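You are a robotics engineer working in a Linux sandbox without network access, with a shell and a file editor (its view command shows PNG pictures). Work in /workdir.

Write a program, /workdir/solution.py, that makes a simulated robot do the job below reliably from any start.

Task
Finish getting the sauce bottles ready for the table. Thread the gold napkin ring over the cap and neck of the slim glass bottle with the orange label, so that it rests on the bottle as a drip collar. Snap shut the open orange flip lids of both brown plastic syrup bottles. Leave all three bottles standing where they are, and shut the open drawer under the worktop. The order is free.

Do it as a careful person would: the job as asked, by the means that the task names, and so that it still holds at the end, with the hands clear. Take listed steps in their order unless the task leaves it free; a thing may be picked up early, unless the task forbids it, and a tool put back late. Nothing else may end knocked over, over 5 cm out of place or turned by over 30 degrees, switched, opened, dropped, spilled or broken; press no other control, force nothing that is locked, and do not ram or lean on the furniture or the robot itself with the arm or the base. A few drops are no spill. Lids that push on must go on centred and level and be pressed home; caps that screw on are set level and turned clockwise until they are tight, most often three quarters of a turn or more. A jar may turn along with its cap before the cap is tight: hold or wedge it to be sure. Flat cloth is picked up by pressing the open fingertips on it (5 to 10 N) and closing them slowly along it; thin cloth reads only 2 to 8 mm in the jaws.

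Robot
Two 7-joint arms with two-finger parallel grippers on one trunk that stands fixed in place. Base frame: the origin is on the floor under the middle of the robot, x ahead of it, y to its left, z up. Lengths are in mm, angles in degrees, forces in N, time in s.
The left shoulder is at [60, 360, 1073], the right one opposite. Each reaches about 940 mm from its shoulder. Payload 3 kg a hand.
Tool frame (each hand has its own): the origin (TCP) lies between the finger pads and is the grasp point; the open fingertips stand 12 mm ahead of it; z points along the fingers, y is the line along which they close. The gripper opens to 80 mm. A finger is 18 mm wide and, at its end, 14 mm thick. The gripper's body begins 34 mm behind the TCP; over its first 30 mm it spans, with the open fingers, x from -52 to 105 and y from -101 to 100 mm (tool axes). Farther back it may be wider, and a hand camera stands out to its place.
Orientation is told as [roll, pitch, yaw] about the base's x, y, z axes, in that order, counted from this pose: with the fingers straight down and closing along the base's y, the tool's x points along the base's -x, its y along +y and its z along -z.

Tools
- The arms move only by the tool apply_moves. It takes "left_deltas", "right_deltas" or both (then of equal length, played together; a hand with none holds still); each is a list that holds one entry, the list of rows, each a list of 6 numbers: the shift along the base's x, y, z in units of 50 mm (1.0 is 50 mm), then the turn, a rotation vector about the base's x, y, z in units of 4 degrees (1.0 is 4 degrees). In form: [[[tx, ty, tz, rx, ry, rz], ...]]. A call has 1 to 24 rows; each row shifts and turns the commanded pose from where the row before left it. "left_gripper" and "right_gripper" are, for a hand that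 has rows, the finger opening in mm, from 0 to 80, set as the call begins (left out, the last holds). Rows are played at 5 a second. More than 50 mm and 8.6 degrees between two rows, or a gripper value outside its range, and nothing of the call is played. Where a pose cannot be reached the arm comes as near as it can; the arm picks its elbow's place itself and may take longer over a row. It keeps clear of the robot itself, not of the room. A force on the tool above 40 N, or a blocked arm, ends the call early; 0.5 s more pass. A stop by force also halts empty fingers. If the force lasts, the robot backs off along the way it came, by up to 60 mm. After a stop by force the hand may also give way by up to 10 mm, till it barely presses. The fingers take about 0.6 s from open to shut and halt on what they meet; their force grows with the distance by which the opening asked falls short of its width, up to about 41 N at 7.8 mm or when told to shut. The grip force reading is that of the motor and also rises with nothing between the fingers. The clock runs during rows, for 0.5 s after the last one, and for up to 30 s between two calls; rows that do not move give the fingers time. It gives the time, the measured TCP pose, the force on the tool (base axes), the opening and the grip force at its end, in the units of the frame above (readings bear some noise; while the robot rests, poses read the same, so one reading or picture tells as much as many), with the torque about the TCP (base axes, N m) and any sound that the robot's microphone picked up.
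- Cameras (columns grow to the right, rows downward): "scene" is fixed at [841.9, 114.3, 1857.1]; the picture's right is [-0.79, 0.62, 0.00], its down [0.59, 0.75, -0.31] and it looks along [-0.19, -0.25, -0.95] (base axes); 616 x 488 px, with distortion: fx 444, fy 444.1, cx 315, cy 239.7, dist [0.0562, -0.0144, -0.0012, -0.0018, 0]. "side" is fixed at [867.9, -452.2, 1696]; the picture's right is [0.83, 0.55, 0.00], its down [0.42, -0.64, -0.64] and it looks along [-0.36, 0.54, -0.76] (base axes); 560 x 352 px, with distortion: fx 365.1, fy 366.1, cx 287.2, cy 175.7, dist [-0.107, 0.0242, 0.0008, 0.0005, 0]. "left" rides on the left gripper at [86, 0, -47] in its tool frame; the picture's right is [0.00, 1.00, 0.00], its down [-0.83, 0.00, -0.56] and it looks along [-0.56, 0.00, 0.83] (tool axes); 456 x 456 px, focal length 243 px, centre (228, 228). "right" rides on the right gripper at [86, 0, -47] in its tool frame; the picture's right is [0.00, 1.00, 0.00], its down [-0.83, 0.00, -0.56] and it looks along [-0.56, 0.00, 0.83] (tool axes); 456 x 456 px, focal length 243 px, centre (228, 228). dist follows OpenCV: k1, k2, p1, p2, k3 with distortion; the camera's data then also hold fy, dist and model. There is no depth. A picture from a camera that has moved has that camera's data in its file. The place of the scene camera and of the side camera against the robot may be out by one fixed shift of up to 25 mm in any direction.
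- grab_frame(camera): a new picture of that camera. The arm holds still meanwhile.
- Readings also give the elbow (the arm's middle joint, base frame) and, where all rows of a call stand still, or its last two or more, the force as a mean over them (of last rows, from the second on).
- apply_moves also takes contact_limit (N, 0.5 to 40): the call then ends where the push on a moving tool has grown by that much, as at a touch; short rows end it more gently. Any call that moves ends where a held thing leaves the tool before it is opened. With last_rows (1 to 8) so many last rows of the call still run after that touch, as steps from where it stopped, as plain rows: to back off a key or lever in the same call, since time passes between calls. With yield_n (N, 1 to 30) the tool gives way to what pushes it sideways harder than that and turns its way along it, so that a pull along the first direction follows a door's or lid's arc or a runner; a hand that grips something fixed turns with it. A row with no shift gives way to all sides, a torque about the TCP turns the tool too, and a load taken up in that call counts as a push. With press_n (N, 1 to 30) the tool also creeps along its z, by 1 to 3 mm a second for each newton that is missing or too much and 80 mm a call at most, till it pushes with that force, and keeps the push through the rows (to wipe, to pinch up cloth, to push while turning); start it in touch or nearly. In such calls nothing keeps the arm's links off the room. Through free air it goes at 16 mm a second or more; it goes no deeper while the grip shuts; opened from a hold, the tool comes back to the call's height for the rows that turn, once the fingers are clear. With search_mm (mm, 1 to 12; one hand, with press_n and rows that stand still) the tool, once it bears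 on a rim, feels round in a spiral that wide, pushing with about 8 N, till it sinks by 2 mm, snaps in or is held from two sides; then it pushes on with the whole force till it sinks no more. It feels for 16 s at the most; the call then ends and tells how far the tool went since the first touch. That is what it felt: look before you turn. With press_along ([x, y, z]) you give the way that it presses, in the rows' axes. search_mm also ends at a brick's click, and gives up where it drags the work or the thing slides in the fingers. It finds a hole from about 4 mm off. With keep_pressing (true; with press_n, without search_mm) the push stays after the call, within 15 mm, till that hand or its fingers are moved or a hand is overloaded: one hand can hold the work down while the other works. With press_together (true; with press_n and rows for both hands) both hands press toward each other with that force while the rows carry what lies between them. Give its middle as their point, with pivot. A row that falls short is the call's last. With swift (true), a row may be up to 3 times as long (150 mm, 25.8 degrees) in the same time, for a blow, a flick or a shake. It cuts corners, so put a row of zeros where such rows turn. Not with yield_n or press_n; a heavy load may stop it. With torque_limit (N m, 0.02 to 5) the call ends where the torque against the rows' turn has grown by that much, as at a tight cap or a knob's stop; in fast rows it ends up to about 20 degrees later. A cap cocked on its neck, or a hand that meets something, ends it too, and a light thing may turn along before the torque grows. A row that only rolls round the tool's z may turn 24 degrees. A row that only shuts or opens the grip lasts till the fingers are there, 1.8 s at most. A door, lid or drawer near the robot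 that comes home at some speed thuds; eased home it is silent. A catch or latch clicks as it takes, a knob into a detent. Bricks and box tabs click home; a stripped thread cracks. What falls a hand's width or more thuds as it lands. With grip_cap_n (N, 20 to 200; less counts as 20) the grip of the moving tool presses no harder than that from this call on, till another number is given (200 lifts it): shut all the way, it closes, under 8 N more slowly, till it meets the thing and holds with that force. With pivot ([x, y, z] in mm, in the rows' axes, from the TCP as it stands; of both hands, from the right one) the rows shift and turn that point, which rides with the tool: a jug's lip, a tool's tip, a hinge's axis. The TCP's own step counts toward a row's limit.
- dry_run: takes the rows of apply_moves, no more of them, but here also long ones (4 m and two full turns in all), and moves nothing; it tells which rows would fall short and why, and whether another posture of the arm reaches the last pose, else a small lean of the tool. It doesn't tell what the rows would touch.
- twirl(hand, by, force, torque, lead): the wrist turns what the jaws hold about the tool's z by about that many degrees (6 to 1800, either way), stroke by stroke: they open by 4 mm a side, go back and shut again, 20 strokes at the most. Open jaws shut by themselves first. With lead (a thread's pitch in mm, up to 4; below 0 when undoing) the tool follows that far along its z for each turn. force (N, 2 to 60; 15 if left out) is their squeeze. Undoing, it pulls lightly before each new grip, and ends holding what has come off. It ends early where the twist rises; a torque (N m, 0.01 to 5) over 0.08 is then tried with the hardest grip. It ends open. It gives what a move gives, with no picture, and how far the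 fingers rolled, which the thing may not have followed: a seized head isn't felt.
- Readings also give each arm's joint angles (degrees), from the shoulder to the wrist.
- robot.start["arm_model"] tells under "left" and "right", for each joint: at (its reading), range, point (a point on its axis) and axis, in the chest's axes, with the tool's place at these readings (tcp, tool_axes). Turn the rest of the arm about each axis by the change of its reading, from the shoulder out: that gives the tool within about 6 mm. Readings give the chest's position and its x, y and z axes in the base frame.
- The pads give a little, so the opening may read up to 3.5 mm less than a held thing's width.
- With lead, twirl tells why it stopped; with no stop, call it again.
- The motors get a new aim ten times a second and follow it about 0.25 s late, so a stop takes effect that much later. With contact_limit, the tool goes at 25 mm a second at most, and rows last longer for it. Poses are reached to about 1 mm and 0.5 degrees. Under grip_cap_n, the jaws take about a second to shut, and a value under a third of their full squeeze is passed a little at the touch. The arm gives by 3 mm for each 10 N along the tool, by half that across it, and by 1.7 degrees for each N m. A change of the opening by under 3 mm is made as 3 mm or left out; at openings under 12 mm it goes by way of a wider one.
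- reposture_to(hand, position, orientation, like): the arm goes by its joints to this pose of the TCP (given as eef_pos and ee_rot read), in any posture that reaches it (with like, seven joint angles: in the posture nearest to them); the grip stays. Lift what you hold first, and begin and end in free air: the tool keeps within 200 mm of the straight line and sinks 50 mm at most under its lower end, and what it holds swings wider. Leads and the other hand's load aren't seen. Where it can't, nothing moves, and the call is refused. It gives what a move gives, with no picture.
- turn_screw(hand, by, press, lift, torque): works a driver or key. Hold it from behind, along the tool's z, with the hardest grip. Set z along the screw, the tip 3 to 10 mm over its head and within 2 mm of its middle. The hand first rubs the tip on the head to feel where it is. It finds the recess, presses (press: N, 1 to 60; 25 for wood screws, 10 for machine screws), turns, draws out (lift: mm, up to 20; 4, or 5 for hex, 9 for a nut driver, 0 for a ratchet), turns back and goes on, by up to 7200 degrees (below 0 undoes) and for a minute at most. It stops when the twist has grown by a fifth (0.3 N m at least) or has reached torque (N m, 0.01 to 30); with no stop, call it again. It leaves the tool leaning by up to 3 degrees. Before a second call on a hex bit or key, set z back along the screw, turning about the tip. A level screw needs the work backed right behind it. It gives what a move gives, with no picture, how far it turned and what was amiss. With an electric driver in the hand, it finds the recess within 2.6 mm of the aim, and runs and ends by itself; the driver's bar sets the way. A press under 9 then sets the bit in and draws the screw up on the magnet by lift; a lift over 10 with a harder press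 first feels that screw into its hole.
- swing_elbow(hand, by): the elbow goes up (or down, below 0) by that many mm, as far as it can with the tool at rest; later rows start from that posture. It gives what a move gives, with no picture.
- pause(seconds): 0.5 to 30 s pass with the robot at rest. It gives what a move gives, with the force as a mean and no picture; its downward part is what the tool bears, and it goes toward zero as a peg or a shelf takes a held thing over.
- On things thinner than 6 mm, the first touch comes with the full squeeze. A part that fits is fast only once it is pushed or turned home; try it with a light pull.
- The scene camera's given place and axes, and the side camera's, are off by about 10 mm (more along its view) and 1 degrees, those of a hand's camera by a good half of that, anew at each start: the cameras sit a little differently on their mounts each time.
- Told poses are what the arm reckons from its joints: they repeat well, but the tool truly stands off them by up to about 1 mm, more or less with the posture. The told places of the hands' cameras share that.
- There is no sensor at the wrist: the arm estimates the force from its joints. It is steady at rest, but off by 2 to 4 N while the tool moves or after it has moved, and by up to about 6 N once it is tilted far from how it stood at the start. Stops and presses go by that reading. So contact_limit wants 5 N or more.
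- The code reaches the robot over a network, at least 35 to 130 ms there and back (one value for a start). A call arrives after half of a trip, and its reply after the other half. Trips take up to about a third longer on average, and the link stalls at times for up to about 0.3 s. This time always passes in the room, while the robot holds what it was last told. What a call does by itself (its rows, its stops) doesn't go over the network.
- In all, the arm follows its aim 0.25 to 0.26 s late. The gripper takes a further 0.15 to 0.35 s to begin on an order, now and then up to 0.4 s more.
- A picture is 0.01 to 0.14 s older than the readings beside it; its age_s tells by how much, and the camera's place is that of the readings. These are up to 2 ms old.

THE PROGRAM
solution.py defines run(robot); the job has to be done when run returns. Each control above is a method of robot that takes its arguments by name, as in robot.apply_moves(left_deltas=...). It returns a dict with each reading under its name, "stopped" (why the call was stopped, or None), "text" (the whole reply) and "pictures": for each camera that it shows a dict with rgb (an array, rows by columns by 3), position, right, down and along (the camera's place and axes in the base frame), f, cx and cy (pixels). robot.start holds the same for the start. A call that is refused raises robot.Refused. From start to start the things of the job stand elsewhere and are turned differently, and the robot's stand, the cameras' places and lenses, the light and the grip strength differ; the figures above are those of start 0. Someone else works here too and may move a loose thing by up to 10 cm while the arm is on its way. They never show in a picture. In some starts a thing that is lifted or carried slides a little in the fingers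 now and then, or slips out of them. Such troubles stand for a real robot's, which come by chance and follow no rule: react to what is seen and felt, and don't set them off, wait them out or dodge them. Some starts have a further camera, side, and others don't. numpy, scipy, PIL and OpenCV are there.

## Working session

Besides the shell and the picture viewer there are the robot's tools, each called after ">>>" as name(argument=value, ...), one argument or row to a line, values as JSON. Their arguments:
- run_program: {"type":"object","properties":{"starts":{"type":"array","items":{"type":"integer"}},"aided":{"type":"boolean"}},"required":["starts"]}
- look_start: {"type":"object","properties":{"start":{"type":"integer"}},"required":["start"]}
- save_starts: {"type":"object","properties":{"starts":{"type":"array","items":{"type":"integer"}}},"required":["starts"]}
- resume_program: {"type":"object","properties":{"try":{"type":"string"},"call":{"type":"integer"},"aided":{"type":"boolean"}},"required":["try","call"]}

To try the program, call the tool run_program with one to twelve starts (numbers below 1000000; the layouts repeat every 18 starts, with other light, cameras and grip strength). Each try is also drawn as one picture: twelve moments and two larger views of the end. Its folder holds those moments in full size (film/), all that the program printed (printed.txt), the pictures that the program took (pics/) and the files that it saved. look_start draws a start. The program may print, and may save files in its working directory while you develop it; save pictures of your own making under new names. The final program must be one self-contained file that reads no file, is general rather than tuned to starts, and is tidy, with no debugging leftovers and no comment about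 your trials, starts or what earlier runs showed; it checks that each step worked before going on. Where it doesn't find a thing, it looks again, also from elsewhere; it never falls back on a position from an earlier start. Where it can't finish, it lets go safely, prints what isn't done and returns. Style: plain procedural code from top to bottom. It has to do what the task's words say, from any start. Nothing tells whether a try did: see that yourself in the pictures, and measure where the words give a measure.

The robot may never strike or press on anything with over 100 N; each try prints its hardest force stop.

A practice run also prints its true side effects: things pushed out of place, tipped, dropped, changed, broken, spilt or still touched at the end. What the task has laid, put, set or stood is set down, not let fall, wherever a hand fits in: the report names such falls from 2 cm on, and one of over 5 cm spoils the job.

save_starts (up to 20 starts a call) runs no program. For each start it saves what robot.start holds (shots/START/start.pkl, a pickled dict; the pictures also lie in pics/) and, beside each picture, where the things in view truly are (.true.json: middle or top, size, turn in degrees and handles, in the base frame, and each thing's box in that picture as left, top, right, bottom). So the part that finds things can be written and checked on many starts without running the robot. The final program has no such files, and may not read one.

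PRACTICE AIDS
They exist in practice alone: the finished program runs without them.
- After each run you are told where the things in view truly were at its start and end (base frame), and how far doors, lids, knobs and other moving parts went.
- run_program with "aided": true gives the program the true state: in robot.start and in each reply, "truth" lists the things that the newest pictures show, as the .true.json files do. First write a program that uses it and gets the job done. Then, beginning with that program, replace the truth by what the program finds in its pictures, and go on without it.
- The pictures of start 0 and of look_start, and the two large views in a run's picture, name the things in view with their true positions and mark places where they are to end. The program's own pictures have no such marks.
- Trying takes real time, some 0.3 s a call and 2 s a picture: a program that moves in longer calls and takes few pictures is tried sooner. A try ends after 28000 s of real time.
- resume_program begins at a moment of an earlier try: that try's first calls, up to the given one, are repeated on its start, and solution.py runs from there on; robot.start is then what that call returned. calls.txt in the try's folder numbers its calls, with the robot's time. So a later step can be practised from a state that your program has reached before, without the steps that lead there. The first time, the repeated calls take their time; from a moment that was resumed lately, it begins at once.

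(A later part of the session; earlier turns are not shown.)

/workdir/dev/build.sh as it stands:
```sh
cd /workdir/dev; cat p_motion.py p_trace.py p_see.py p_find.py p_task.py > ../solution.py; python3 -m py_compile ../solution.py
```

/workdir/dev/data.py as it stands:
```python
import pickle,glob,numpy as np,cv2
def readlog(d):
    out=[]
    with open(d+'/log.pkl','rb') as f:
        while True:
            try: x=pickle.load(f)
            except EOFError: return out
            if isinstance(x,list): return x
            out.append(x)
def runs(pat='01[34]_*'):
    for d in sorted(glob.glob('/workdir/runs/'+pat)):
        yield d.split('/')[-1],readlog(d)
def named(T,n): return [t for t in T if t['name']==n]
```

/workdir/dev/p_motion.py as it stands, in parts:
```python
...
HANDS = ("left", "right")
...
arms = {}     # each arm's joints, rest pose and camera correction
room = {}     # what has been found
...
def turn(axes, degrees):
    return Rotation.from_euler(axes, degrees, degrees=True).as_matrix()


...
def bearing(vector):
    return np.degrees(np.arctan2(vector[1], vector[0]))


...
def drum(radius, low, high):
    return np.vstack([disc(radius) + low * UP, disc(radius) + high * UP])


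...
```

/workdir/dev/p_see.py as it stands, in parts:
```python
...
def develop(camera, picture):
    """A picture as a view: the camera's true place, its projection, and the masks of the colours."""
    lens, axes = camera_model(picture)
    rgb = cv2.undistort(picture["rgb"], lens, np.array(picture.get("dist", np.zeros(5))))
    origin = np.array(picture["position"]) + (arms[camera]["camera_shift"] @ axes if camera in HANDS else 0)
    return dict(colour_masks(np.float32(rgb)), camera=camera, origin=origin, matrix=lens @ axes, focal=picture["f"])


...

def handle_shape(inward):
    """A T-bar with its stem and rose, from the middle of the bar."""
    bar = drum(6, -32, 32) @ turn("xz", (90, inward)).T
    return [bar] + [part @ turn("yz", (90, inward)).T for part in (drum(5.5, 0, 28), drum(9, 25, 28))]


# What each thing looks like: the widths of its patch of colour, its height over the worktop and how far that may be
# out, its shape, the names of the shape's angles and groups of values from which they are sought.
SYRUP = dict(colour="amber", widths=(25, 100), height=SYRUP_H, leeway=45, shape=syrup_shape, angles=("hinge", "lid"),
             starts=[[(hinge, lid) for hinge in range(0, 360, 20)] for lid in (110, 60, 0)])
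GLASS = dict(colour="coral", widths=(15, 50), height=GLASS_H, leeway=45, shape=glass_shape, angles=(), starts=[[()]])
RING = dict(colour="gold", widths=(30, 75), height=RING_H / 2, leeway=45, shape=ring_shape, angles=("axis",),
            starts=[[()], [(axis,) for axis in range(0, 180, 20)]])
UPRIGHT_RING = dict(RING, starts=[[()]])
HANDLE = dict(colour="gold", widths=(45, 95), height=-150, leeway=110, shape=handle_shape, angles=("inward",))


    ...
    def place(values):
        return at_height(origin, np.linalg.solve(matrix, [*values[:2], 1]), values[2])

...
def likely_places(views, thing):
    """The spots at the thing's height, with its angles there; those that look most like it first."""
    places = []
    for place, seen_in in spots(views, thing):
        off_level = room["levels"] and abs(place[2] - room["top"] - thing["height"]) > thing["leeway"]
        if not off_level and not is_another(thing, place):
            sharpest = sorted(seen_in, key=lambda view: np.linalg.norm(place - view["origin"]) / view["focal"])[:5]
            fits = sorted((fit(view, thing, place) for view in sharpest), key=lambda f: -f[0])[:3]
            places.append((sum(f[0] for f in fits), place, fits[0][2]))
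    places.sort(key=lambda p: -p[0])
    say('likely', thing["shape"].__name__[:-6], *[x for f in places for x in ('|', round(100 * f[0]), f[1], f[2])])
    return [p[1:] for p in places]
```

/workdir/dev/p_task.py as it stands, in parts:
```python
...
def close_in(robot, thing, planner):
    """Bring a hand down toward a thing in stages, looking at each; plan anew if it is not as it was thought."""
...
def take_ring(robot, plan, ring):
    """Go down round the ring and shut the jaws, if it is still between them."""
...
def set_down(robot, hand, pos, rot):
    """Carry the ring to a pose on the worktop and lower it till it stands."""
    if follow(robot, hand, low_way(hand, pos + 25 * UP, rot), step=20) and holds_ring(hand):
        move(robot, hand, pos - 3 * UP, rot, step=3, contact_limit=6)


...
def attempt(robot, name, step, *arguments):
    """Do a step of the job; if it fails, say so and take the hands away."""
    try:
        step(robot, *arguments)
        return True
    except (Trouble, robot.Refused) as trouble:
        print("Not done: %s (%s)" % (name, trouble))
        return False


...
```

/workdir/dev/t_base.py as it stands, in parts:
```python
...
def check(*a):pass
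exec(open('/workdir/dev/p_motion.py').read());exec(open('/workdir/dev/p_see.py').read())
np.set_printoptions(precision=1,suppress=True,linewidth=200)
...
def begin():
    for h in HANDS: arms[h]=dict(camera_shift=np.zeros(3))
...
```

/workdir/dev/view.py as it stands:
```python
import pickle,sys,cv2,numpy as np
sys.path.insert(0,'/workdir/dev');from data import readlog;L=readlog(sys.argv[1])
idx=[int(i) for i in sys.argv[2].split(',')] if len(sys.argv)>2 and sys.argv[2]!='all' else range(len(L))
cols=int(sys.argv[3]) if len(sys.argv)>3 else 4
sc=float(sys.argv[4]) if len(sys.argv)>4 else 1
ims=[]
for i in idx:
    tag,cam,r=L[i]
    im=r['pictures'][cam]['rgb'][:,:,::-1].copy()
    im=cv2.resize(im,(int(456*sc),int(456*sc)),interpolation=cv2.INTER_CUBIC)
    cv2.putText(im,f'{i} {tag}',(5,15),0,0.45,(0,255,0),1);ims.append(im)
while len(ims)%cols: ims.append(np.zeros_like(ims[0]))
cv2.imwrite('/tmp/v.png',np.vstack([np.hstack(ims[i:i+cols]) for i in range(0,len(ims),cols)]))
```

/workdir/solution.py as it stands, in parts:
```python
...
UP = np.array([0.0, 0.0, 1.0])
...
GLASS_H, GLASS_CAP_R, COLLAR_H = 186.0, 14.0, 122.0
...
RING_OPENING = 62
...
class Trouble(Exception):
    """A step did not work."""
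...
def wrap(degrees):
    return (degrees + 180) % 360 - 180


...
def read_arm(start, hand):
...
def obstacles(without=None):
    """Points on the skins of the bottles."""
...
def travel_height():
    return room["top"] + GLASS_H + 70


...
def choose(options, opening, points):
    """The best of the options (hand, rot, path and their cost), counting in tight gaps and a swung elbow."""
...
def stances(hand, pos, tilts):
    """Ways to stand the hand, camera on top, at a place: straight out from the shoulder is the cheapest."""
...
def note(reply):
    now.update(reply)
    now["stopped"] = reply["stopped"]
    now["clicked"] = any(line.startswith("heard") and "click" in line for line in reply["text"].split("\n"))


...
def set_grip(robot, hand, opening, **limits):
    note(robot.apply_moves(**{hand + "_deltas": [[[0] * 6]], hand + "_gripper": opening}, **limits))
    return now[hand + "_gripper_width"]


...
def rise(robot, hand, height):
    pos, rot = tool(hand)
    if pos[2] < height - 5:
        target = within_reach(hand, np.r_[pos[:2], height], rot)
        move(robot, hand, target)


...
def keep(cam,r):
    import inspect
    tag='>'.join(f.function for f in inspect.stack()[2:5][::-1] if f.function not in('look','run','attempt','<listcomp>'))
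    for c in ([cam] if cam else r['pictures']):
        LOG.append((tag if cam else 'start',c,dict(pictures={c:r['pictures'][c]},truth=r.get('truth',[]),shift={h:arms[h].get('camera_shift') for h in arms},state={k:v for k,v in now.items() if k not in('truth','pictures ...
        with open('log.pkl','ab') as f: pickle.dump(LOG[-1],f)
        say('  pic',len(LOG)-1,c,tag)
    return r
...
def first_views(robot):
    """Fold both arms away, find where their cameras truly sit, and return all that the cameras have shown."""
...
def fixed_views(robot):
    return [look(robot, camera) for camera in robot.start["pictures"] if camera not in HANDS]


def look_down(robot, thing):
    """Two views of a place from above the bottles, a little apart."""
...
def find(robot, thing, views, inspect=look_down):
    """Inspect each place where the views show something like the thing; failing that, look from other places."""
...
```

```bash
cd /workdir/runs; for d in 017_start13 017_start2; do echo == $d; awk '/^pick plan/{p=1} p' $d/trace.txt | grep -v "^  *pic" | head -24 | cut -c1-260; done; echo; awk '/^likely handle/{p=1} p' 017_start5/trace.txt | head -44 | cut -c1-200
```

```text
== 017_start13
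pick plan left 11.6 40 70.9 [-11.5, 6.3, -0.1, 157.1, -0.1, -23.4, -180.0] th 17.2 40 1 29.0
   l 151.8 [556.2, 461.9, 1165.6] err 0.7 q [-9, -26, -3, 147, -3, 19, -178] sw 7 F [0.0, 1.7, -1.9] w 0.0   
   l 153.1 [555.8, 462.2, 1172.8] err 0.8 q [-10, -27, -1, 146, -1, 20, -179] sw 4 F [-0.6, -0.5, -1.6] w 62.2 {'left_gripper': 62}  
   sight ring | 75 [561.0, 463.5, 924.1] []
   ERR napkin ring [2.0, -0.5, 0.1] 0
   l 155.2 [554.5, 462.0, 1041.6] err 0.8 q [-12, -13, -1, 156, -5, -3, -176] sw 1 F [0.7, 0.0, -1.3] w 62.2 {'left_gripper': 62}  
   sight ring | 78 [560.7, 463.7, 924.1] []
   ERR napkin ring [1.7, -0.3, 0.1] 0
   l 156.6 [555.0, 462.6, 972.2] err 0.2 q [-16, -2, 4, 158, -3, -16, -178] sw -1 F [0.8, 1.4, -1.3] w 62.2 {'left_gripper': 62}  
   sight ring | 82 [559.6, 463.7, 924.1] []
   ERR napkin ring [0.6, -0.3, 0.1] 0
   l 159.1 [554.0, 462.6, 931.1] err 1.0 q [-16, 6, 4, 157, 0, -23, -181] sw 2 F [1.1, 0.7, -1.5] w 62.2 {'contact_limit': 8}  
   sight ring | 82 [559.5, 463.8, 924.1] []
   ERR napkin ring [0.5, -0.2, 0.1] 0
grip 42.6 24.1
way [951, 951, 951, 951, 951, 1011, 1011, 1131, 1131, 1146, 1146]
   l 163.3 [585.8, 498.4, 1010.7] err 136.6 q [-17, -3, 2, 150, -4, -7, -177] sw 0 F [0.3, 0.7, -2.3] w 11.8  stopped in row 9 (left hand): the held thing left the tool; the comman 
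   l 167.2 [585.1, 498.1, 1125.9] err 0.6 q [-12, -17, -3, 144, -3, 12, -178] sw 5 F [0.4, 0.4, -0.7] w 62.2   
   l 168.1 [585.1, 498.3, 1166.2] err 0.2 q [-11, -20, -4, 141, -3, 19, -178] sw 7 F [1.0, 0.5, -1.9] w 62.2   
   l 169.1 [616.0, 532.3, 1166.5] err 1.0 q [-12, -13, -6, 134, -2, 19, -178] sw 7 F [1.3, 0.3, -1.2] w 62.2   
collar 33 [-60.8, -32.0, 0.0]
   l 170.2 [557.4, 514.0, 1164.4] err 1.7 q [-13, -24, -5, 145, -5, 18, -176] sw 12 F [1.5, 1.7, -1.2] w 62.2   
collar 0 [139.3, -68.2, 0.0]
   l 171.5 [524.8, 405.5, 1201.4] err 0.9 q [-10, -36, 5, 149, -4, 27, -171] sw -21 F [2.1, 1.4, -1.0] w 62.2   
== 017_start2
pick plan left 64.2 45 102.1 [-49.1, -7.2, 22.6, 153.4, -100.2, 23.7, -48.5] th 14.1 50 1 11.2
   l 156.0 [456.6, 569.0, 1167.7] err 0.7 q [-57, -43, 32, 153, -11, 29, -132] sw -142 F [-1.1, 2.5, -0.3] w 0.0   
   l 157.2 [457.3, 570.0, 1172.2] err 0.7 q [-56, -43, 32, 152, -11, 30, -133] sw -140 F [-0.3, 2.7, 0.1] w 62.0 {'left_gripper': 62}  
   sight ring | 76 [458.5, 572.9, 925.6] []
   ERR napkin ring [-0.5, 0.9, 1.6] 0
   l 159.3 [456.5, 569.0, 1042.6] err 0.4 q [-72, -37, 50, 163, -19, 8, -118] sw -155 F [-0.8, 2.6, 2.4] w 62.0 {'left_gripper': 62}  
   sight ring | 81 [458.5, 572.4, 925.6] []
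   ERR napkin ring [-0.5, 0.4, 1.6] 0
   l 160.7 [457.2, 569.3, 972.7] err 0.7 q [-92, -36, 71, 164, -22, -4, -108] sw -182 F [-2.1, 1.9, 0.7] w 62.0 {'left_gripper': 62}  
   sight ring | 88 [458.2, 572.5, 925.6] []
   ERR napkin ring [-0.8, 0.5, 1.6] 0
   l 164.0 [455.2, 569.3, 932.9] err 1.3 q [-104, -39, 84, 164, -22, -12, -103] sw -204 F [0.0, 0.8, 0.5] w 62.0 {'contact_limit': 8}  
   sight ring | 89 [458.1, 572.6, 925.6] []
   ERR napkin ring [-0.9, 0.6, 1.6] 0
grip 45.2 38.0
way [952, 952, 952, 952, 952, 952, 952, 952, 952, 997, 997, 1012, 1012, 1027, 1027, 1132, 1132, 1147, 1147]
   l 168.1 [533.9, 556.5, 952.5] err 203.8 q [-120, -34, 94, 155, -30, -29, -119] sw -176 F [-0.2, 0.3, -0.6] w 35.2  stopped in row 9 (left hand): the held thing left the tool; the comman 
   l 173.1 [533.7, 556.3, 1128.1] err 0.6 q [-43, -23, 17, 151, -33, 7, -133] sw -41 F [0.0, 2.1, -0.9] w 61.9   
   l 173.8 [534.1, 556.1, 1168.2] err 0.7 q [-35, -26, 11, 148, -28, 13, -139] sw -30 F [0.1, 1.4, -1.1] w 61.9   
   l 175.3 [611.2, 545.2, 1167.8] err 1.0 q [5, -14, -24, 140, -6, 3, -181] sw 31 F [-2.1, 0.4, 0.3] w 61.9   
collar 0 [-0.6, 1.6, 0.0]
   l 176.4 [553.2, 529.2, 1166.6] err 1.2 q [-3, -24, -18, 150, -12, 4, -177] sw 44 F [1.0, 0.5, -0.1] w 61.9   
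collar 0 [121.5, 21.9, 0.0]
   l 178.5 [443.6, 507.3, 1203.2] err 1.8 q [-18, -48, -2, 156, -12, 33, -165] sw 13 F [-2.5, 2.1, -0.3] w 61.9   

likely handle | 194 [111.4, 762.9, 805.4] [7.8] | 182 [163.6, 713.1, 804.4] [4.0] | 172 [518.6, 159.7, 813.5] [45.5]
   ERR top end drawer [-408.6, 606.9, -6.6] -37.2
   l 61.8 [421.3, 488.9, 1236.7] err 0.7 q [-15, -54, -6, 154, 1, 41, -188] sw 44 F [1.2, 2.0, 0.9] w 80.0   
   l 67.0 [366.3, 451.6, 1403.1] err 0.3 q [-16, -31, 0, 98, 0, 112, 0] sw 0 F [0.0, 1.3, 0.7] w 80.0 swing  
   l 69.4 [265.1, 575.7, 1080.8] err 0.9 q [-22, -51, -21, 158, -17, 72, -23] sw 126 F [-0.3, 0.0, 0.5] w 80.0   
   l 71.6 [73.8, 808.9, 1031.2] err 1.2 q [-24, -29, -61, 139, -29, 60, -58] sw 137 F [-0.2, 0.2, -0.3] w 80.0   
  pic 18 left find>look_at_handle
   l 73.0 [86.4, 728.4, 955.7] err 1.1 q [-33, -34, -56, 157, -38, 50, -50] sw 154 F [0.6, 1.8, -0.1] w 80.0   
  pic 19 left find>look_at_handle
   l 75.2 [264.6, 576.0, 1081.5] err 0.3 q [-22, -51, -21, 158, -18, 72, -22] sw 124 F [0.5, 1.6, -0.5] w 80.0   
   sight handle | 53 [187.8, 691.1, 776.7] [63.0] | 34 [111.9, 755.7, 822.5] [69.9]
   sight handle | 34 [215.9, 705.9, 761.7] [-14.0] | 15 [155.8, 754.1, 761.7] [63.4]
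   ERR top end drawer [-356.4, 557.1, -7.6] -41.0
   l 77.6 [285.9, 556.5, 1081.6] err 0.6 q [-19, -50, -19, 158, -15, 72, -23] sw 114 F [-0.4, 1.9, -0.4] w 80.0   
   l 79.7 [129.5, 761.0, 1030.3] err 1.3 q [-27, -34, -51, 146, -29, 61, -53] sw 147 F [-0.4, 0.1, 0.3] w 80.0   
  pic 20 left find>look_at_handle
   l 81.1 [136.3, 681.0, 956.4] err 0.5 q [-34, -40, -48, 164, -38, 51, -44] sw 164 F [-0.4, 0.8, 0.0] w 80.0   
  pic 21 left find>look_at_handle
   l 83.1 [284.9, 555.8, 1081.4] err 0.7 q [-19, -51, -19, 158, -16, 71, -22] sw 113 F [0.9, 0.6, -0.9] w 80.0   
   sight handle | 35 [161.9, 705.1, 823.9] [65.3] | 24 [126.2, 761.2, 775.5] [48.8]
   sight handle | 23 [253.0, 741.8, 687.2] [72.5] | 19 [131.0, 798.3, 764.7] [-1.0]
   ERR top end drawer [-1.4, 3.7, 1.5] 0.5
   l 86.0 [286.0, 556.4, 1237.6] err 1.3 q [-17, -49, -14, 134, -11, 93, -23] sw 107 F [-0.2, 1.8, 1.4] w 80.0   
   l 88.0 [366.8, 451.5, 1403.1] err 0.2 q [-16, -31, 0, 98, 0, 113, 0] sw 1 F [-0.6, 0.8, -0.1] w 80.0 swing  
   r 90.5 [364.6, -4.1, 1080.7] err 1.0 q [50, -14, -1, 133, 0, 61, 4] sw 1 F [1.7, 0.1, 1.6] w 80.0   
   r 92.3 [461.9, 173.9, 1031.7] err 0.6 q [54, 23, -1, 93, 1, 64, 7] sw -2 F [1.0, -0.4, 0.3] w 80.0   
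  pic 22 right find>look_at_handle
   r 93.7 [518.8, 117.9, 956.4] err 0.6 q [48, 26, -3, 99, 2, 54, 0] sw -4 F [2.2, 0.2, 2.0] w 80.0   
  pic 23 right find>look_at_handle
   r 95.7 [365.1, -3.7, 1080.7] err 0.6 q [50, -14, 0, 133, 0, 61, 4] sw 0 F [3.6, 0.2, 2.0] w 80.0   
   sight handle | 65 [509.9, 151.1, 836.0] [46.0]
   sight handle | 67 [515.0, 147.5, 826.5] [44.6]
   ERR top end drawer [-0.7, -1.5, 1.6] -0.4
   r 97.4 [365.4, -5.3, 1081.0] err 0.4 q [50, -14, 0, 132, 0, 62, 5] sw 0 F [2.1, 0.8, 1.1] w 80.0   
   r 99.5 [490.2, 125.8, 944.3] err 1.1 q [54, 20, -8, 128, -14, -4, 17] sw -13 F [1.7, 0.1, 2.8] w 0.0 {'right_gripper': 0}  
   r 100.7 [490.0, 125.4, 863.1] err 0.5 q [58, 31, -11, 126, -13, -14, 18] sw -28 F [2.1, -0.6, 2.0] w 0.0   
   r 103.4 [490.5, 125.7, 812.6] err 0.6 q [58, 39, -12, 124, -11, -18, 18] sw -36 F [1.8, -1.2, 1.0] w 0.0 {'contact_limit': 12}  
   r 111.3 [605.8, 240.2, 813.2] err 279.3 q [48, 58, -1, 83, -12, 4, 15] sw -4 F [0.9, -0.6, -0.6] w 0.0 {'contact_limit': 15} stopped in row 23 (right hand): the force on the tool changed by as mu [
travel 132.6
   r 112.3 [569.9, 205.3, 813.3] err 0.4 q [50, 50, -5, 98, -12, -4, 17] sw -13 F [2.8, 1.3, 0.2] w 0.0   
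   r 114.0 [542.7, 177.3, 923.8] err 0.3 q [42, 34, 8, 95, -7, 39, 8] sw 15 F [0.8, -0.5, 0.0] w 80.0 {'right_gripper': 80}  
  pic 24 right shut_drawer>see
   sight handle | 61 [617.7, 252.8, 813.6] [45.3]
   ERR top end drawer [-1.3, -2.2, 1.6] 0.3
```

```bash
cd /workdir/dev; python3 - <<'E'
s=open('p_see.py').read()
old=s[s.index('def handle_shape'):s.index('# What each thing looks like')]
new='''def handle_shape(inward):
    """A T-bar with its sleeve, stem and rose, from the middle of the bar."""
    across = [part @ turn("xz", (90, inward)).T for part in (drum(6.6, -33, 33), drum(7.6, -10, 10))]
    return across + [part @ turn("yz", (90, inward)).T for part in (drum(6, 0, 30), drum(10, 27, 30))]


'''
open('p_see.py','w').write(s.replace(old,new))
E
cat > t_rank.py <<'E'
exec(open('t_base.py').read())
def say(*a):
    if a[0] in('likely',): print(*[np.round(x,0).tolist() if isinstance(x,(np.ndarray,float,np.floating)) else x for x in a])
for name,L in runs(sys.argv[1]):
    begin()
    last=[i for i,(t,c,r) in enumerate(L) if 'look_at_handle' in t][0]
    for h in HANDS: arms[h]['camera_shift']=L[last][2]['shift'][h]
    views=[develop(c,r['pictures'][c]) for t,c,r in L[:last]]
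    room.update(top=910,levels=[1],bottles=[])
    inw=bearing(np.array(L[0][2]['state']['left_eef_pos'])+L[0][2]['state']['right_eef_pos'])
    H=dict(HANDLE,starts=[[(inw+c,) for c in range(-30,31,15)]])
    print(name,round(inw),end=' ');likely_places(views,H)
E
timeout 550 python3 t_rank.py '01[67]_*'; python3 view.py ../runs/017_start5 18,19,20,21,22,23 3 0.8
```

```text
016_start0 1 likely handle | 173 [481.0, -260.0, 814.0] [0.0] | 145 [631.0, 457.0, 794.0] [-23.0] | 128 [631.0, 383.0, 794.0] [-27.0]
016_start11 30 likely handle | 192 [524.0, 156.0, 816.0] [44.0] | 181 [121.0, 759.0, 808.0] [7.0] | 164 [173.0, 709.0, 806.0] [4.0]
016_start16 -3 likely handle | 214 [483.0, -261.0, 807.0] [1.0] | 136 [631.0, 381.0, 800.0] [-24.0] | 108 [629.0, 453.0, 806.0] [-33.0]
017_start1 -9 likely handle | 212 [483.0, -260.0, 806.0] [0.0] | 148 [623.0, 381.0, 804.0] [-24.0] | 126 [623.0, 454.0, 802.0] [-34.0]
017_start13 31 likely handle | 196 [525.0, 162.0, 806.0] [45.0] | 157 [160.0, 710.0, 834.0] [4.0]
017_start2 31 likely handle | 208 [483.0, 196.0, 819.0] [46.0] | 153 [133.0, 748.0, 798.0] [27.0]
017_start3 0 likely handle | 213 [482.0, -207.0, 815.0] [0.0] | 151 [611.0, 496.0, 824.0] [-23.0] | 136 [614.0, 425.0, 822.0] [-24.0]
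017_start5 35 likely handle | 190 [111.0, 763.0, 805.0] [7.0] | 178 [164.0, 713.0, 804.0] [4.0] | 169 [519.0, 160.0, 813.0] [46.0]
017_start8 -2 likely handle | 211 [484.0, -203.0, 808.0] [1.0] | 118 [627.0, 509.0, 801.0] [-28.0] | 110 [628.0, 435.0, 801.0] [3.0]
```

View /tmp/v.png

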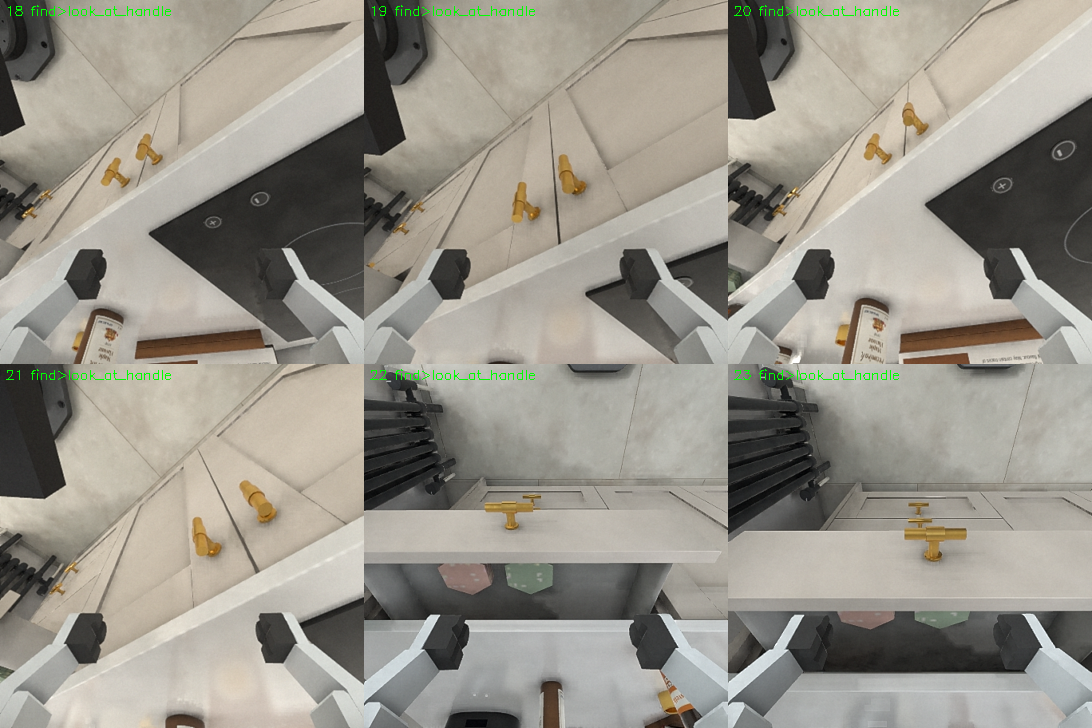

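```bash
cd /workdir/runs; for d in 016_* 017_*; do echo $d $(grep calib $d/trace.txt | grep -v "calib [a-z]* [23] " | cut -c7-); done; for d in 016_* 017_*; do echo $d $(grep "^top" $d/trace.txt | tail -1) $(grep "sight" $d/trace.txt | awk '{k=$2; v=$4; if(!(k in m)||v<m[k])m[k]=v} END{for(k in m)printf "%s %s ",k,m[k]}'); done; grep -h "heard" 017_start3/trace.txt | cut -c150-330
```

```text
016_start0 left 4 [-6.3, -0.4, -8.3] [264.8, 283.6] right 4 [3.7, -2.5, 1.2] [278.6, 262.4]
016_start11 left 4 [-4.5, -6.0, 2.2] [268.2, 282.8] right 4 [-4.4, -1.0, 15.4] [277.7, 296.2]
016_start16 left 4 [-1.6, -2.3, -9.6] [271.7, 277.0] right 4 [0.4, -5.4, 9.2] [277.5, 272.1]
017_start1 left 4 [-2.4, 3.2, -5.7] [276.7, 276.5] right 4 [-0.2, -5.0, -2.1] [234.7, 265.0]
017_start13 left 4 [-4.3, -3.4, -20.4] [265.2, 278.8] right 4 [6.0, -2.0, 11.2] [296.3, 272.8]
017_start2 left 4 [1.9, 7.4, -0.1] [295.3, 278.1] right 4 [-1.5, 0.2, -1.5] [283.2, 276.5]
017_start3 left 4 [2.4, 2.2, -11.6] [279.7, 266.4] right 4 [5.0, -1.8, 4.7] [283.4, 268.7]
017_start5 left 4 [-0.6, -1.1, -5.5] [278.0, 271.8] right 4 [-2.3, 0.2, 1.5] [280.6, 281.6]
017_start8 left 4 [4.8, 1.2, -4.8] [288.1, 267.9] right 4 [-1.8, 1.3, 7.4] [269.9, 281.2]
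016_start0 top 909.8 [909.8, 910.7, 908.3] syrup 74 ring 75 glass 80 handle 59
016_start11 top 911.4 [911.0, 911.4, 911.7] syrup 70 ring 69 glass 81 handle 59
016_start16 top 909.3 [909.3, 909.4, 908.1] syrup 74 ring 64 glass 81 handle 61
017_start1 top 910.3 [910.3, 910.7, 909.3] syrup 68 ring 70 glass 81 handle 64
017_start13 top 910.1 [909.5, 911.6, 910.1] syrup 71 ring 68 glass 79 handle 61
017_start2 top 911.6 [911.6, 911.7, 909.1] syrup 69 ring 56 glass 81 handle 60
017_start3 top 909.9 [912.2, 909.9, 908.0] syrup 73 ring 75 glass 76 handle 65
017_start5 top 911.3 [911.6, 911.3, 908.6] syrup 75 ring 70 glass 80 handle 23
017_start8 top 910.0 [910.0, 911.0, 909.0] syrup 73 ring 74 glass 82 handle 61
```

```bash
cd /workdir/runs; for d in 017_start13 017_start2; do echo == $d; awk '/^collar/{p=1} p' $d/trace.txt | grep -v "^  *pic" | sed -n 4,40p | grep -v "^   [lr] " | cut -c1-200; done; awk '/^grip/{p=1} p' 017_start8/trace.txt | grep -v "^  *pic" | cut -c1-230
```

```text
== 017_start13
likely ring | 221 [596.3, 504.6, 913.0] []
   ERR napkin ring [6.3, 0.6, -11.0] 0
   sight ring | 74 [595.3, 502.1, 927.5] []
   sight ring | 68 [593.2, 503.1, 926.5] []
   ERR napkin ring [4.3, -1.4, -2.7] 0
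pick plan left 34.9 45 32.0 [-33.6, 8.9, 15.5, 134.5, -117.5, 15.1, -51.4] th 17.2 45 1 30.3
   sight ring | 75 [592.8, 504.9, 924.1] []
   ERR napkin ring [2.8, 0.9, 0.1] 0
   sight ring | 81 [592.5, 504.1, 924.1] []
   ERR napkin ring [2.5, 0.1, 0.1] 0
   sight ring | 86 [591.3, 505.4, 924.1] []
   ERR napkin ring [1.3, 1.4, 0.1] 0
   sight ring | 83 [591.4, 504.3, 924.1] []
   ERR napkin ring [1.4, 0.3, 0.1] 0
grip 45.4 24.4
way [951, 951, 1026, 1026, 1056, 1056, 1131, 1131, 1146, 1146]
   held 86 [-2.1, -1.2, 7.3] 45.4
   ERR napkin ring [1.9, 0.6, 0.8] 0
   sight glass | 85 [662.3, 547.0, 1096.1] []
   ERR tangy sauce bottle [2.3, -0.0, 0.1] 0
   held 86 [-1.7, -1.2, 7.2] 45.4
   ERR napkin ring [1.8, 1.0, 1.4] 0
== 017_start2
likely ring | 208 [517.4, 581.9, 938.0] []
   ERR napkin ring [-2.6, 3.9, 14.0] 0
   sight ring | 74 [519.1, 580.2, 924.0] []
   sight ring | 75 [520.4, 579.3, 924.0] []
   ERR napkin ring [-0.5, 1.7, 5.1] 0
pick plan left 25.6 40 70.8 [-25.6, 5.6, 0.1, 157.7, 0.0, -23.3, -180.0] th 10.1 40 1 11.0
   sight ring | 76 [520.0, 579.2, 925.6] []
   ERR napkin ring [-0.0, 1.2, 1.6] 0
   sight ring | 80 [519.5, 579.3, 925.6] []
   ERR napkin ring [-0.5, 1.3, 1.6] 0
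   sight ring | 56 [450.7, 582.0, 925.6] [] | 45 [459.3, 586.0, 925.6] [66.3]
   ERR napkin ring [-0.3, -0.0, 1.6] 0
pick plan left 65.6 45 105.0 [-51.2, -7.6, 23.3, 153.9, -100.2, 23.5, -48.4] th 14.1 50 1 11.2
   sight ring | 76 [450.6, 582.1, 925.6] []
   ERR napkin ring [-0.4, 0.1, 1.6] 0
   sight ring | 81 [450.4, 582.1, 925.6] []
   ERR napkin ring [-0.6, 0.1, 1.6] 0
   sight ring | 87 [450.2, 582.0, 925.6] []
   ERR napkin ring [-0.8, 0.0, 1.6] 0
   sight ring | 88 [450.0, 581.9, 925.6] []
   ERR napkin ring [-1.0, -0.1, 1.6] 0
grip 44.0 38.1
grip 41.9 28.6
way [956, 956, 956, 956, 1016, 1016, 1061, 1061, 1091, 1091, 1121, 1121, 1121, 1121, 1151, 1151]
   r 202.0 [861.8, -90.2, 1143.4] err 0.4 q [16, 37, 4, 69, -13, 36, -164] sw 5 F [0.9, 2.4, 2.4] w 41.9   
   held 80 [-2.9, -0.7, 14.9] 41.9
   ERR napkin ring [-0.3, 0.8, -1.0] 3
   sight glass | 88 [912.9, -81.5, 1096.0] []
   ERR tangy sauce bottle [-0.1, 0.5, -0.0] 0
   r 203.8 [905.4, -83.8, 1146.2] err 1.1 q [17, 54, 5, 40, -12, 48, -167] sw 3 F [0.0, 0.7, 0.2] w 41.9   
   held 83 [-3.2, -1.2, 15.4] 41.9
   ERR napkin ring [-0.7, 0.7, -0.8] 3
   r 205.2 [906.5, -83.8, 1137.7] err 0.7 q [17, 54, 4, 40, -12, 48, -167] sw 3 F [0.6, -0.5, 0.1] w 41.9   
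   r 209.6 [906.4, -82.8, 1061.3] err 1.4 q [16, 53, 4, 54, -14, 35, -164] sw 5 F [1.0, 0.6, 2.1] w 41.9 {'contact_limit': 7}  
   r 212.3 [906.5, -83.1, 1125.7] err 0.4 q [16, 53, 5, 44, -13, 45, -166] sw 4 F [0.1, 0.7, 2.0] w 62.0   
   r 213.4 [894.9, -87.4, 1165.3] err 0.9 q [16, 49, 6, 46, -13, 47, -166] sw 5 F [0.4, 1.3, 0.7] w 62.0   
   r 214.9 [864.2, -89.4, 1165.3] err 1.2 q [16, 38, 6, 65, -14, 40, -163] sw 7 F [0.1, 0.7, 0.8] w 62.0   
collar 49 [1.5, 1.0, 0.0]
   r 216.1 [863.1, -88.7, 1236.9] err 1.6 q [16, 40, 7, 51, -14, 51, -166] sw 6 F [-0.3, 1.6, 1.2] w 62.0   
   r 220.9 [376.4, -314.7, 1402.2] err 1.1 q [7, -31, 0, 99, 0, 112, 0] sw -2 F [0.6, 0.1, 0.9] w 62.0 swing  
```

```bash
cd /workdir/runs; ls -ld --time-style=full-iso 017_*/printed.txt 017_*/calls.txt | awk '{print $7,$9}'; grep -A1 "sight" 017_start1/trace.txt | grep ERR | cut -c1-80 | tail -16; tail -25 013_start2/calls.txt | cut -c1-150; python3 - <<'E'
import sys;sys.path.insert(0,'/workdir/dev')
from data import *
L=readlog('/workdir/runs/017_start2');print(L[-1][2]['state'].keys())
E
```

```text
00:00:00.000000000 017_start1/calls.txt
20:29:21.194146691 017_start1/printed.txt
00:00:00.000000000 017_start13/calls.txt
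20:29:55.882148349 017_start13/printed.txt
00:00:00.000000000 017_start2/calls.txt
20:29:18.750146574 017_start2/printed.txt
00:00:00.000000000 017_start3/calls.txt
20:29:56.075365670 017_start3/printed.txt
00:00:00.000000000 017_start5/calls.txt
20:29:19.022146587 017_start5/printed.txt
00:00:00.000000000 017_start8/calls.txt
20:29:18.540402759 017_start8/printed.txt
   ERR flip lid [0.4, 0.9, 0.7] [0.5, 0.3]
   ERR tangy sauce bottle [0.6, 0.7, -0.7] 0
   ERR top end drawer [-2.8, -0.4, 2.6] -0.0
   ERR top end drawer [-4.8, 0.8, 2.6] -0.3
   ERR flip lid [0.4, 0.7, 0.3] [0.6, 1.6]
   ERR flip lid [-0.7, 0.4, 0.3] [-0.1, -1.1]
   ERR flip lid [-0.5, 0.4, 0.3] [-0.1, -3.3]
   ERR flip lid [0.3, 0.2, 0.3] [-0.3, 1.7]
   ERR flip lid [0.3, 1.0, 0.3] [-0.3, -0.2]
   ERR flip lid [0.8, 0.4, 0.3] [-0.3, -1.8]
   ERR napkin ring [0.1, 2.0, 2.4] 0
   ERR napkin ring [-0.5, 1.4, 0.3] 0
   ERR napkin ring [-0.3, 0.3, 0.3] 0
   ERR napkin ring [-0.3, -0.1, 0.3] 0
   ERR napkin ring [-0.6, -0.2, 0.3] 0
   ERR tangy sauce bottle [0.0, 0.3, 0.3] 0
56 78.7 s grab_frame
57 80.5 s apply_moves
58 80.5 s grab_frame
59 81.9 s apply_moves
60 81.9 s grab_frame
61 83.1 s apply_moves
62 85.5 s apply_moves
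63 85.5 s grab_frame
64 87.2 s apply_moves
65 87.2 s grab_frame
66 88.6 s apply_moves
67 88.6 s grab_frame
68 90.0 s apply_moves
69 90.0 s grab_frame
70 91.6 s apply_moves
71 91.7 s grab_frame
72 92.7 s apply_moves
73 92.7 s grab_frame
74 96.3 s pause
75 97.0 s apply_moves
76 98.4 s apply_moves
77 98.4 s grab_frame
78 98.5 s grab_frame
79 99.6 s apply_moves
80 103.8 s reposture_to
dict_keys(['stopped', 'text', 't', 'left_eef_pos', 'left_ee_rot', 'left_wrist_force', 'left_ft_torque', 'left_gripper_width', 'left_gripper_force', 'left_joint angles', 'left_elbow', 'right_eef_pos', 'right_ee_rot', 'right_wrist_force', 'right_ft_torque', 'right_gripper_width', 'right_gripper_force', 'right_joint angles', 'right_elbow', 'chest position', 'chest axes', 'clicked', "left joints allow a turn about the tool's z of", "right joints allow a turn about the tool's z of", 'heard', 'stopped in row 22 (right hand)', 'left_mean force', 'right_mean force', 'stopped in row 9 (left hand)'])
```

```bash
cd /workdir/dev; python3 - <<'E'
s=open('p_see.py').read()
s=s.replace('''            places.append((sum(f[0] for f in fits), place, fits[0][2]))
''','''            places.append((sum(f[0] for f in fits) - thing.get("nearness", 0) * np.hypot(*place[:2]), place, fits[0][2]))
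''')
s=s.replace('''HANDLE = dict(colour="gold", widths=(45, 95), height=-150, leeway=110, shape=handle_shape, angles=("inward",))
''','''# An open drawer's handle stands out toward the robot, so nearness counts for it.
HANDLE = dict(colour="gold", widths=(45, 95), height=-150, leeway=110, shape=handle_shape, angles=("inward",),
              nearness=1 / 400)
''')
open('p_see.py','w').write(s)
s=open('p_task.py').read()
s=s.replace('"""Do a step of the job; if it fails, say so and take the hands away."""','"""Do a step of the job; if it fails, say so."""')
open('p_task.py','w').write(s)
E
cat > p_tip.py <<'E'


def tip_over(robot, ring, views):
    find(robot, ring, views)
    ring["pos"][2] = room["top"] + ring["height"]
    def planner(ring):
        options = []
        for hand in HANDS:
            path = [ring["pos"] + h * UP for h in (190, 90, 2)]
            ss = [dict(s, path=path[2:], cost=abs(s["cost"] - 12 * (int(ring["pos"][0]) % 3))) for s in stances(hand, ring["pos"], (55, 50, 45))]
            t = choose(ss, RING_OPENING, obstacles())
            if t:
                options += [dict(s, path=path, grasp=2 * UP, tipped=t) for s in stances(hand, ring["pos"], (t["tilt"] - 72,))]
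        plan = choose(options, RING_OPENING, obstacles())
        if plan is None: raise Trouble("cannot tip")
        plan["views"] = [(plan["grasp"] + h * UP, RING_OPENING) for h in (240, 110, 40)]
        return plan
    plan = close_in(robot, ring, planner)
    hand = plan["hand"]
    take_ring(robot, plan, ring)
    set_down(robot, hand, ring["pos"] + 17 * UP, plan["tipped"]["rot"])
    set_grip(robot, hand, RING_OPENING)
    rise(robot, hand, travel_height())
    say("TIPPED")


def run(robot):
    note(robot.start)
    keep(None, robot.start)
    arms.update({hand: read_arm(robot.start, hand) for hand in HANDS})
    left, right = (arms[hand]["tcp"] for hand in HANDS)
    room.update(bottles=[], levels=[], inward=bearing(left + right), top=min(left[2], right[2]) - GLASS_H - 70)
    views = first_views(robot)
    syrups, glass = [dict(SYRUP), dict(SYRUP)], dict(GLASS)
    syrups = [s for s in syrups if attempt(robot, "shutting a syrup bottle's lid", find_bottle, s, views)]
    has_glass = attempt(robot, "threading the napkin ring", find_bottle, glass, views)
    room["inward"] = wrap(syrups[0]["hinge"] + 90)
    ring = dict(RING)
    attempt(robot, "tip", tip_over, ring, views)
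    attempt(robot, "threading the napkin ring", thread_ring, dict(RING), glass, look_down(robot, ring) + fixed_views(robot))
    for hand in HANDS:
        attempt(robot, "folding the %s arm away" % hand, rest, hand)
E
cat build.sh; sh build.sh; cat p_tip.py >> ../solution.py
```

```text
cd /workdir/dev; cat p_motion.py p_trace.py p_see.py p_find.py p_task.py > ../solution.py; python3 -m py_compile ../solution.py
```

>>> run_program(
  starts=[1,6,7,13],
  aided=true,
)

```text
start 1: the program ran to its end; ended at 125 s after 74 calls; force stops 0; side effects: none; picture: runs/018_start1/film.png
truly, at the start (base frame, mm): napkin ring middle [786.0, 5.0, 924.0], turned -146.0 degrees; tangy sauce bottle middle [878.0, 69.0, 1001.0], turned 10.0 degrees; top end drawer middle [703.0, -258.0, 796.0], slid to 140.0 (shut 0.0, open 420.0); maple flavour bottle flip lid middle [820.0, 156.0, 1094.0], turned to 110.0 degrees (shut 0.0, open 150.0); second maple flavour bottle flip lid middle [830.0, -224.0, 1094.0], turned to 110.0 degrees (shut 0.0, open 150.0); maple flavour bottle middle [830.0, -195.0, 993.0], turned 180.0 degrees; blender speed dial middle [953.0, -370.0, 985.0], turned to 0.0 degrees (shut 0.0, open 120.0)
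truly, at the end (base frame, mm): napkin ring middle [877.0, 68.0, 1032.0], turned -133.0 degrees; tangy sauce bottle middle [878.0, 69.0, 1001.0], turned 10.0 degrees; top end drawer middle [703.0, -258.0, 796.0], slid to 140.0 (shut 0.0, open 420.0); maple flavour bottle flip lid middle [820.0, 156.0, 1094.0], turned to 110.0 degrees (shut 0.0, open 150.0); second maple flavour bottle flip lid middle [830.0, -224.0, 1094.0], turned to 110.0 degrees (shut 0.0, open 150.0)
truly, parts that move: top end drawer slides from 0 (shut) to 420 (open) mm: 140 at the start, 140 to 140 on the way, 140 at the end; maple flavour bottle flip lid turns from 0 (shut) to 150 (open) degrees: 110 at the start, 110 to 110 on the way, 110 at the end; second maple flavour bottle flip lid turns from 0 (shut) to 150 (open) degrees: 110 at the start, 110 to 110 on the way, 110 at the end; blender speed dial turns from 0 (shut) to 120 (open) degrees: 0 at the start, 0 to 0 on the way, 0 at the end; hob plus key slides from 0 (shut) to 2 (open) mm: -0 at the start, -0 to -0 on the way, -0 at the end; hob minus key slides from 0 (shut) to 2 (open) mm: -0 at the start, -0 to -0 on the way, -0 at the end; third end drawer slides from 0 (shut) to 420 (open) mm: 0 at the start, 0 to 0 on the way, 0 at the end
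Not done: tip (cannot tip)

start 6: the program ran to its end; ended at 130 s after 76 calls; force stops 0; side effects: none; picture: runs/018_start6/film.png
truly, at the start (base frame, mm): napkin ring middle [822.0, 236.0, 924.0], turned 29.0 degrees; tangy sauce bottle middle [686.0, 30.0, 1001.0], turned -96.0 degrees; top end drawer middle [703.0, -308.0, 796.0], slid to 140.0 (shut 0.0, open 420.0); maple flavour bottle flip lid middle [820.0, 106.0, 1094.0], turned to 110.0 degrees (shut 0.0, open 150.0); second maple flavour bottle flip lid middle [830.0, -274.0, 1094.0], turned to 110.0 degrees (shut 0.0, open 150.0); lid middle [686.0, 30.0, 1087.0], turned -96.0 degrees; maple flavour bottle middle [820.0, 135.0, 993.0], turned 180.0 degrees
truly, at the end (base frame, mm): napkin ring middle [686.0, 30.0, 1032.0], turned 26.0 degrees; tangy sauce bottle middle [686.0, 30.0, 1001.0], turned -96.0 degrees; top end drawer middle [703.0, -308.0, 796.0], slid to 140.0 (shut 0.0, open 420.0); maple flavour bottle flip lid middle [820.0, 106.0, 1094.0], turned to 110.0 degrees (shut 0.0, open 150.0); second maple flavour bottle flip lid middle [830.0, -274.0, 1094.0], turned to 110.0 degrees (shut 0.0, open 150.0)
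truly, parts that move: top end drawer slides from 0 (shut) to 420 (open) mm: 140 at the start, 140 to 140 on the way, 140 at the end; maple flavour bottle flip lid turns from 0 (shut) to 150 (open) degrees: 110 at the start, 110 to 110 on the way, 110 at the end; second maple flavour bottle flip lid turns from 0 (shut) to 150 (open) degrees: 110 at the start, 110 to 110 on the way, 110 at the end; hob plus key slides from 0 (shut) to 2 (open) mm: -0 at the start, -0 to -0 on the way, -0 at the end; hob minus key slides from 0 (shut) to 2 (open) mm: -0 at the start, -0 to -0 on the way, -0 at the end; blender speed dial turns from 0 (shut) to 120 (open) degrees: 0 at the start, 0 to 0 on the way, 0 at the end; far back ring key slides from 0 (shut) to 2 (open) mm: -0 at the start, -0 to -0 on the way, -0 at the end
Not done: tip (cannot tip)

start 7: the program ran to its end; ended at 188 s after 94 calls; force stops 0; side effects: none; picture: runs/018_start7/film.png
truly, at the start (base frame, mm): napkin ring middle [713.0, -76.0, 924.0], turned -156.0 degrees; tangy sauce bottle middle [912.0, 97.0, 1001.0], turned 82.0 degrees; top end drawer middle [703.0, -258.0, 796.0], slid to 140.0 (shut 0.0, open 420.0); maple flavour bottle flip lid middle [820.0, 156.0, 1094.0], turned to 110.0 degrees (shut 0.0, open 150.0); second maple flavour bottle flip lid middle [830.0, -224.0, 1094.0], turned to 110.0 degrees (shut 0.0, open 150.0); maple flavour bottle middle [820.0, 185.0, 993.0], turned 180.0 degrees; lid middle [912.0, 97.0, 1087.0], turned 82.0 degrees; maple flavour bottle middle [830.0, -195.0, 993.0], turned 180.0 degrees
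truly, at the end (base frame, mm): napkin ring middle [913.0, 97.0, 1032.0], turned -144.0 degrees; tangy sauce bottle middle [912.0, 97.0, 1001.0], turned 82.0 degrees; top end drawer middle [703.0, -258.0, 796.0], slid to 140.0 (shut 0.0, open 420.0); maple flavour bottle flip lid middle [820.0, 156.0, 1094.0], turned to 110.0 degrees (shut 0.0, open 150.0); second maple flavour bottle flip lid middle [830.0, -224.0, 1094.0], turned to 110.0 degrees (shut 0.0, open 150.0)
truly, parts that move: top end drawer slides from 0 (shut) to 420 (open) mm: 140 at the start, 140 to 140 on the way, 140 at the end; maple flavour bottle flip lid turns from 0 (shut) to 150 (open) degrees: 110 at the start, 110 to 110 on the way, 110 at the end; second maple flavour bottle flip lid turns from 0 (shut) to 150 (open) degrees: 110 at the start, 110 to 110 on the way, 110 at the end; hob plus key slides from 0 (shut) to 2 (open) mm: -0 at the start, -0 to -0 on the way, -0 at the end; hob minus key slides from 0 (shut) to 2 (open) mm: -0 at the start, -0 to -0 on the way, -0 at the end; blender speed dial turns from 0 (shut) to 120 (open) degrees: 0 at the start, 0 to 0 on the way, 0 at the end; third end drawer slides from 0 (shut) to 420 (open) mm: 0 at the start, 0 to 0 on the way, 0 at the end

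start 13: the program ran to its end; ended at 150 s after 110 calls; force stops 0; side effects: none; picture: runs/018_start13/film.png
truly, at the start (base frame, mm): napkin ring middle [559.0, 464.0, 924.0], turned 122.0 degrees; tangy sauce bottle middle [660.0, 547.0, 1001.0], turned 130.0 degrees; top end drawer middle [680.0, 315.0, 796.0], slid to 140.0 (shut 0.0, open 420.0); maple flavour bottle flip lid middle [469.0, 690.0, 1094.0], turned to 110.0 degrees (shut 0.0, open 150.0); second maple flavour bottle flip lid middle [745.0, 429.0, 1094.0], turned to 110.0 degrees (shut 0.0, open 150.0); lid middle [660.0, 547.0, 1087.0], turned 130.0 degrees; maple flavour bottle middle [449.0, 711.0, 993.0], turned -135.0 degrees
truly, at the end (base frame, mm): napkin ring middle [660.0, 547.0, 1032.0], turned 131.0 degrees; tangy sauce bottle middle [660.0, 547.0, 1001.0], turned 130.0 degrees; top end drawer middle [680.0, 315.0, 796.0], slid to 140.0 (shut 0.0, open 420.0); maple flavour bottle flip lid middle [469.0, 690.0, 1094.0], turned to 110.0 degrees (shut 0.0, open 150.0); second maple flavour bottle flip lid middle [745.0, 429.0, 1094.0], turned to 110.0 degrees (shut 0.0, open 150.0); lid middle [660.0, 547.0, 1087.0], turned 130.0 degrees
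truly, parts that move: top end drawer slides from 0 (shut) to 420 (open) mm: 140 at the start, 140 to 140 on the way, 140 at the end; maple flavour bottle flip lid turns from 0 (shut) to 150 (open) degrees: 110 at the start, 110 to 110 on the way, 110 at the end; second maple flavour bottle flip lid turns from 0 (shut) to 150 (open) degrees: 110 at the start, 110 to 110 on the way, 110 at the end; hob plus key slides from 0 (shut) to 2 (open) mm: -0 at the start, -0 to -0 on the way, -0 at the end; hob minus key slides from 0 (shut) to 2 (open) mm: -0 at the start, -0 to -0 on the way, -0 at the end; blender speed dial turns from 0 (shut) to 120 (open) degrees: 0 at the start, 0 to 0 on the way, 0 at the end; third end drawer slides from 0 (shut) to 420 (open) mm: 0 at the start, 0 to 0 on the way, 0 at the end
```

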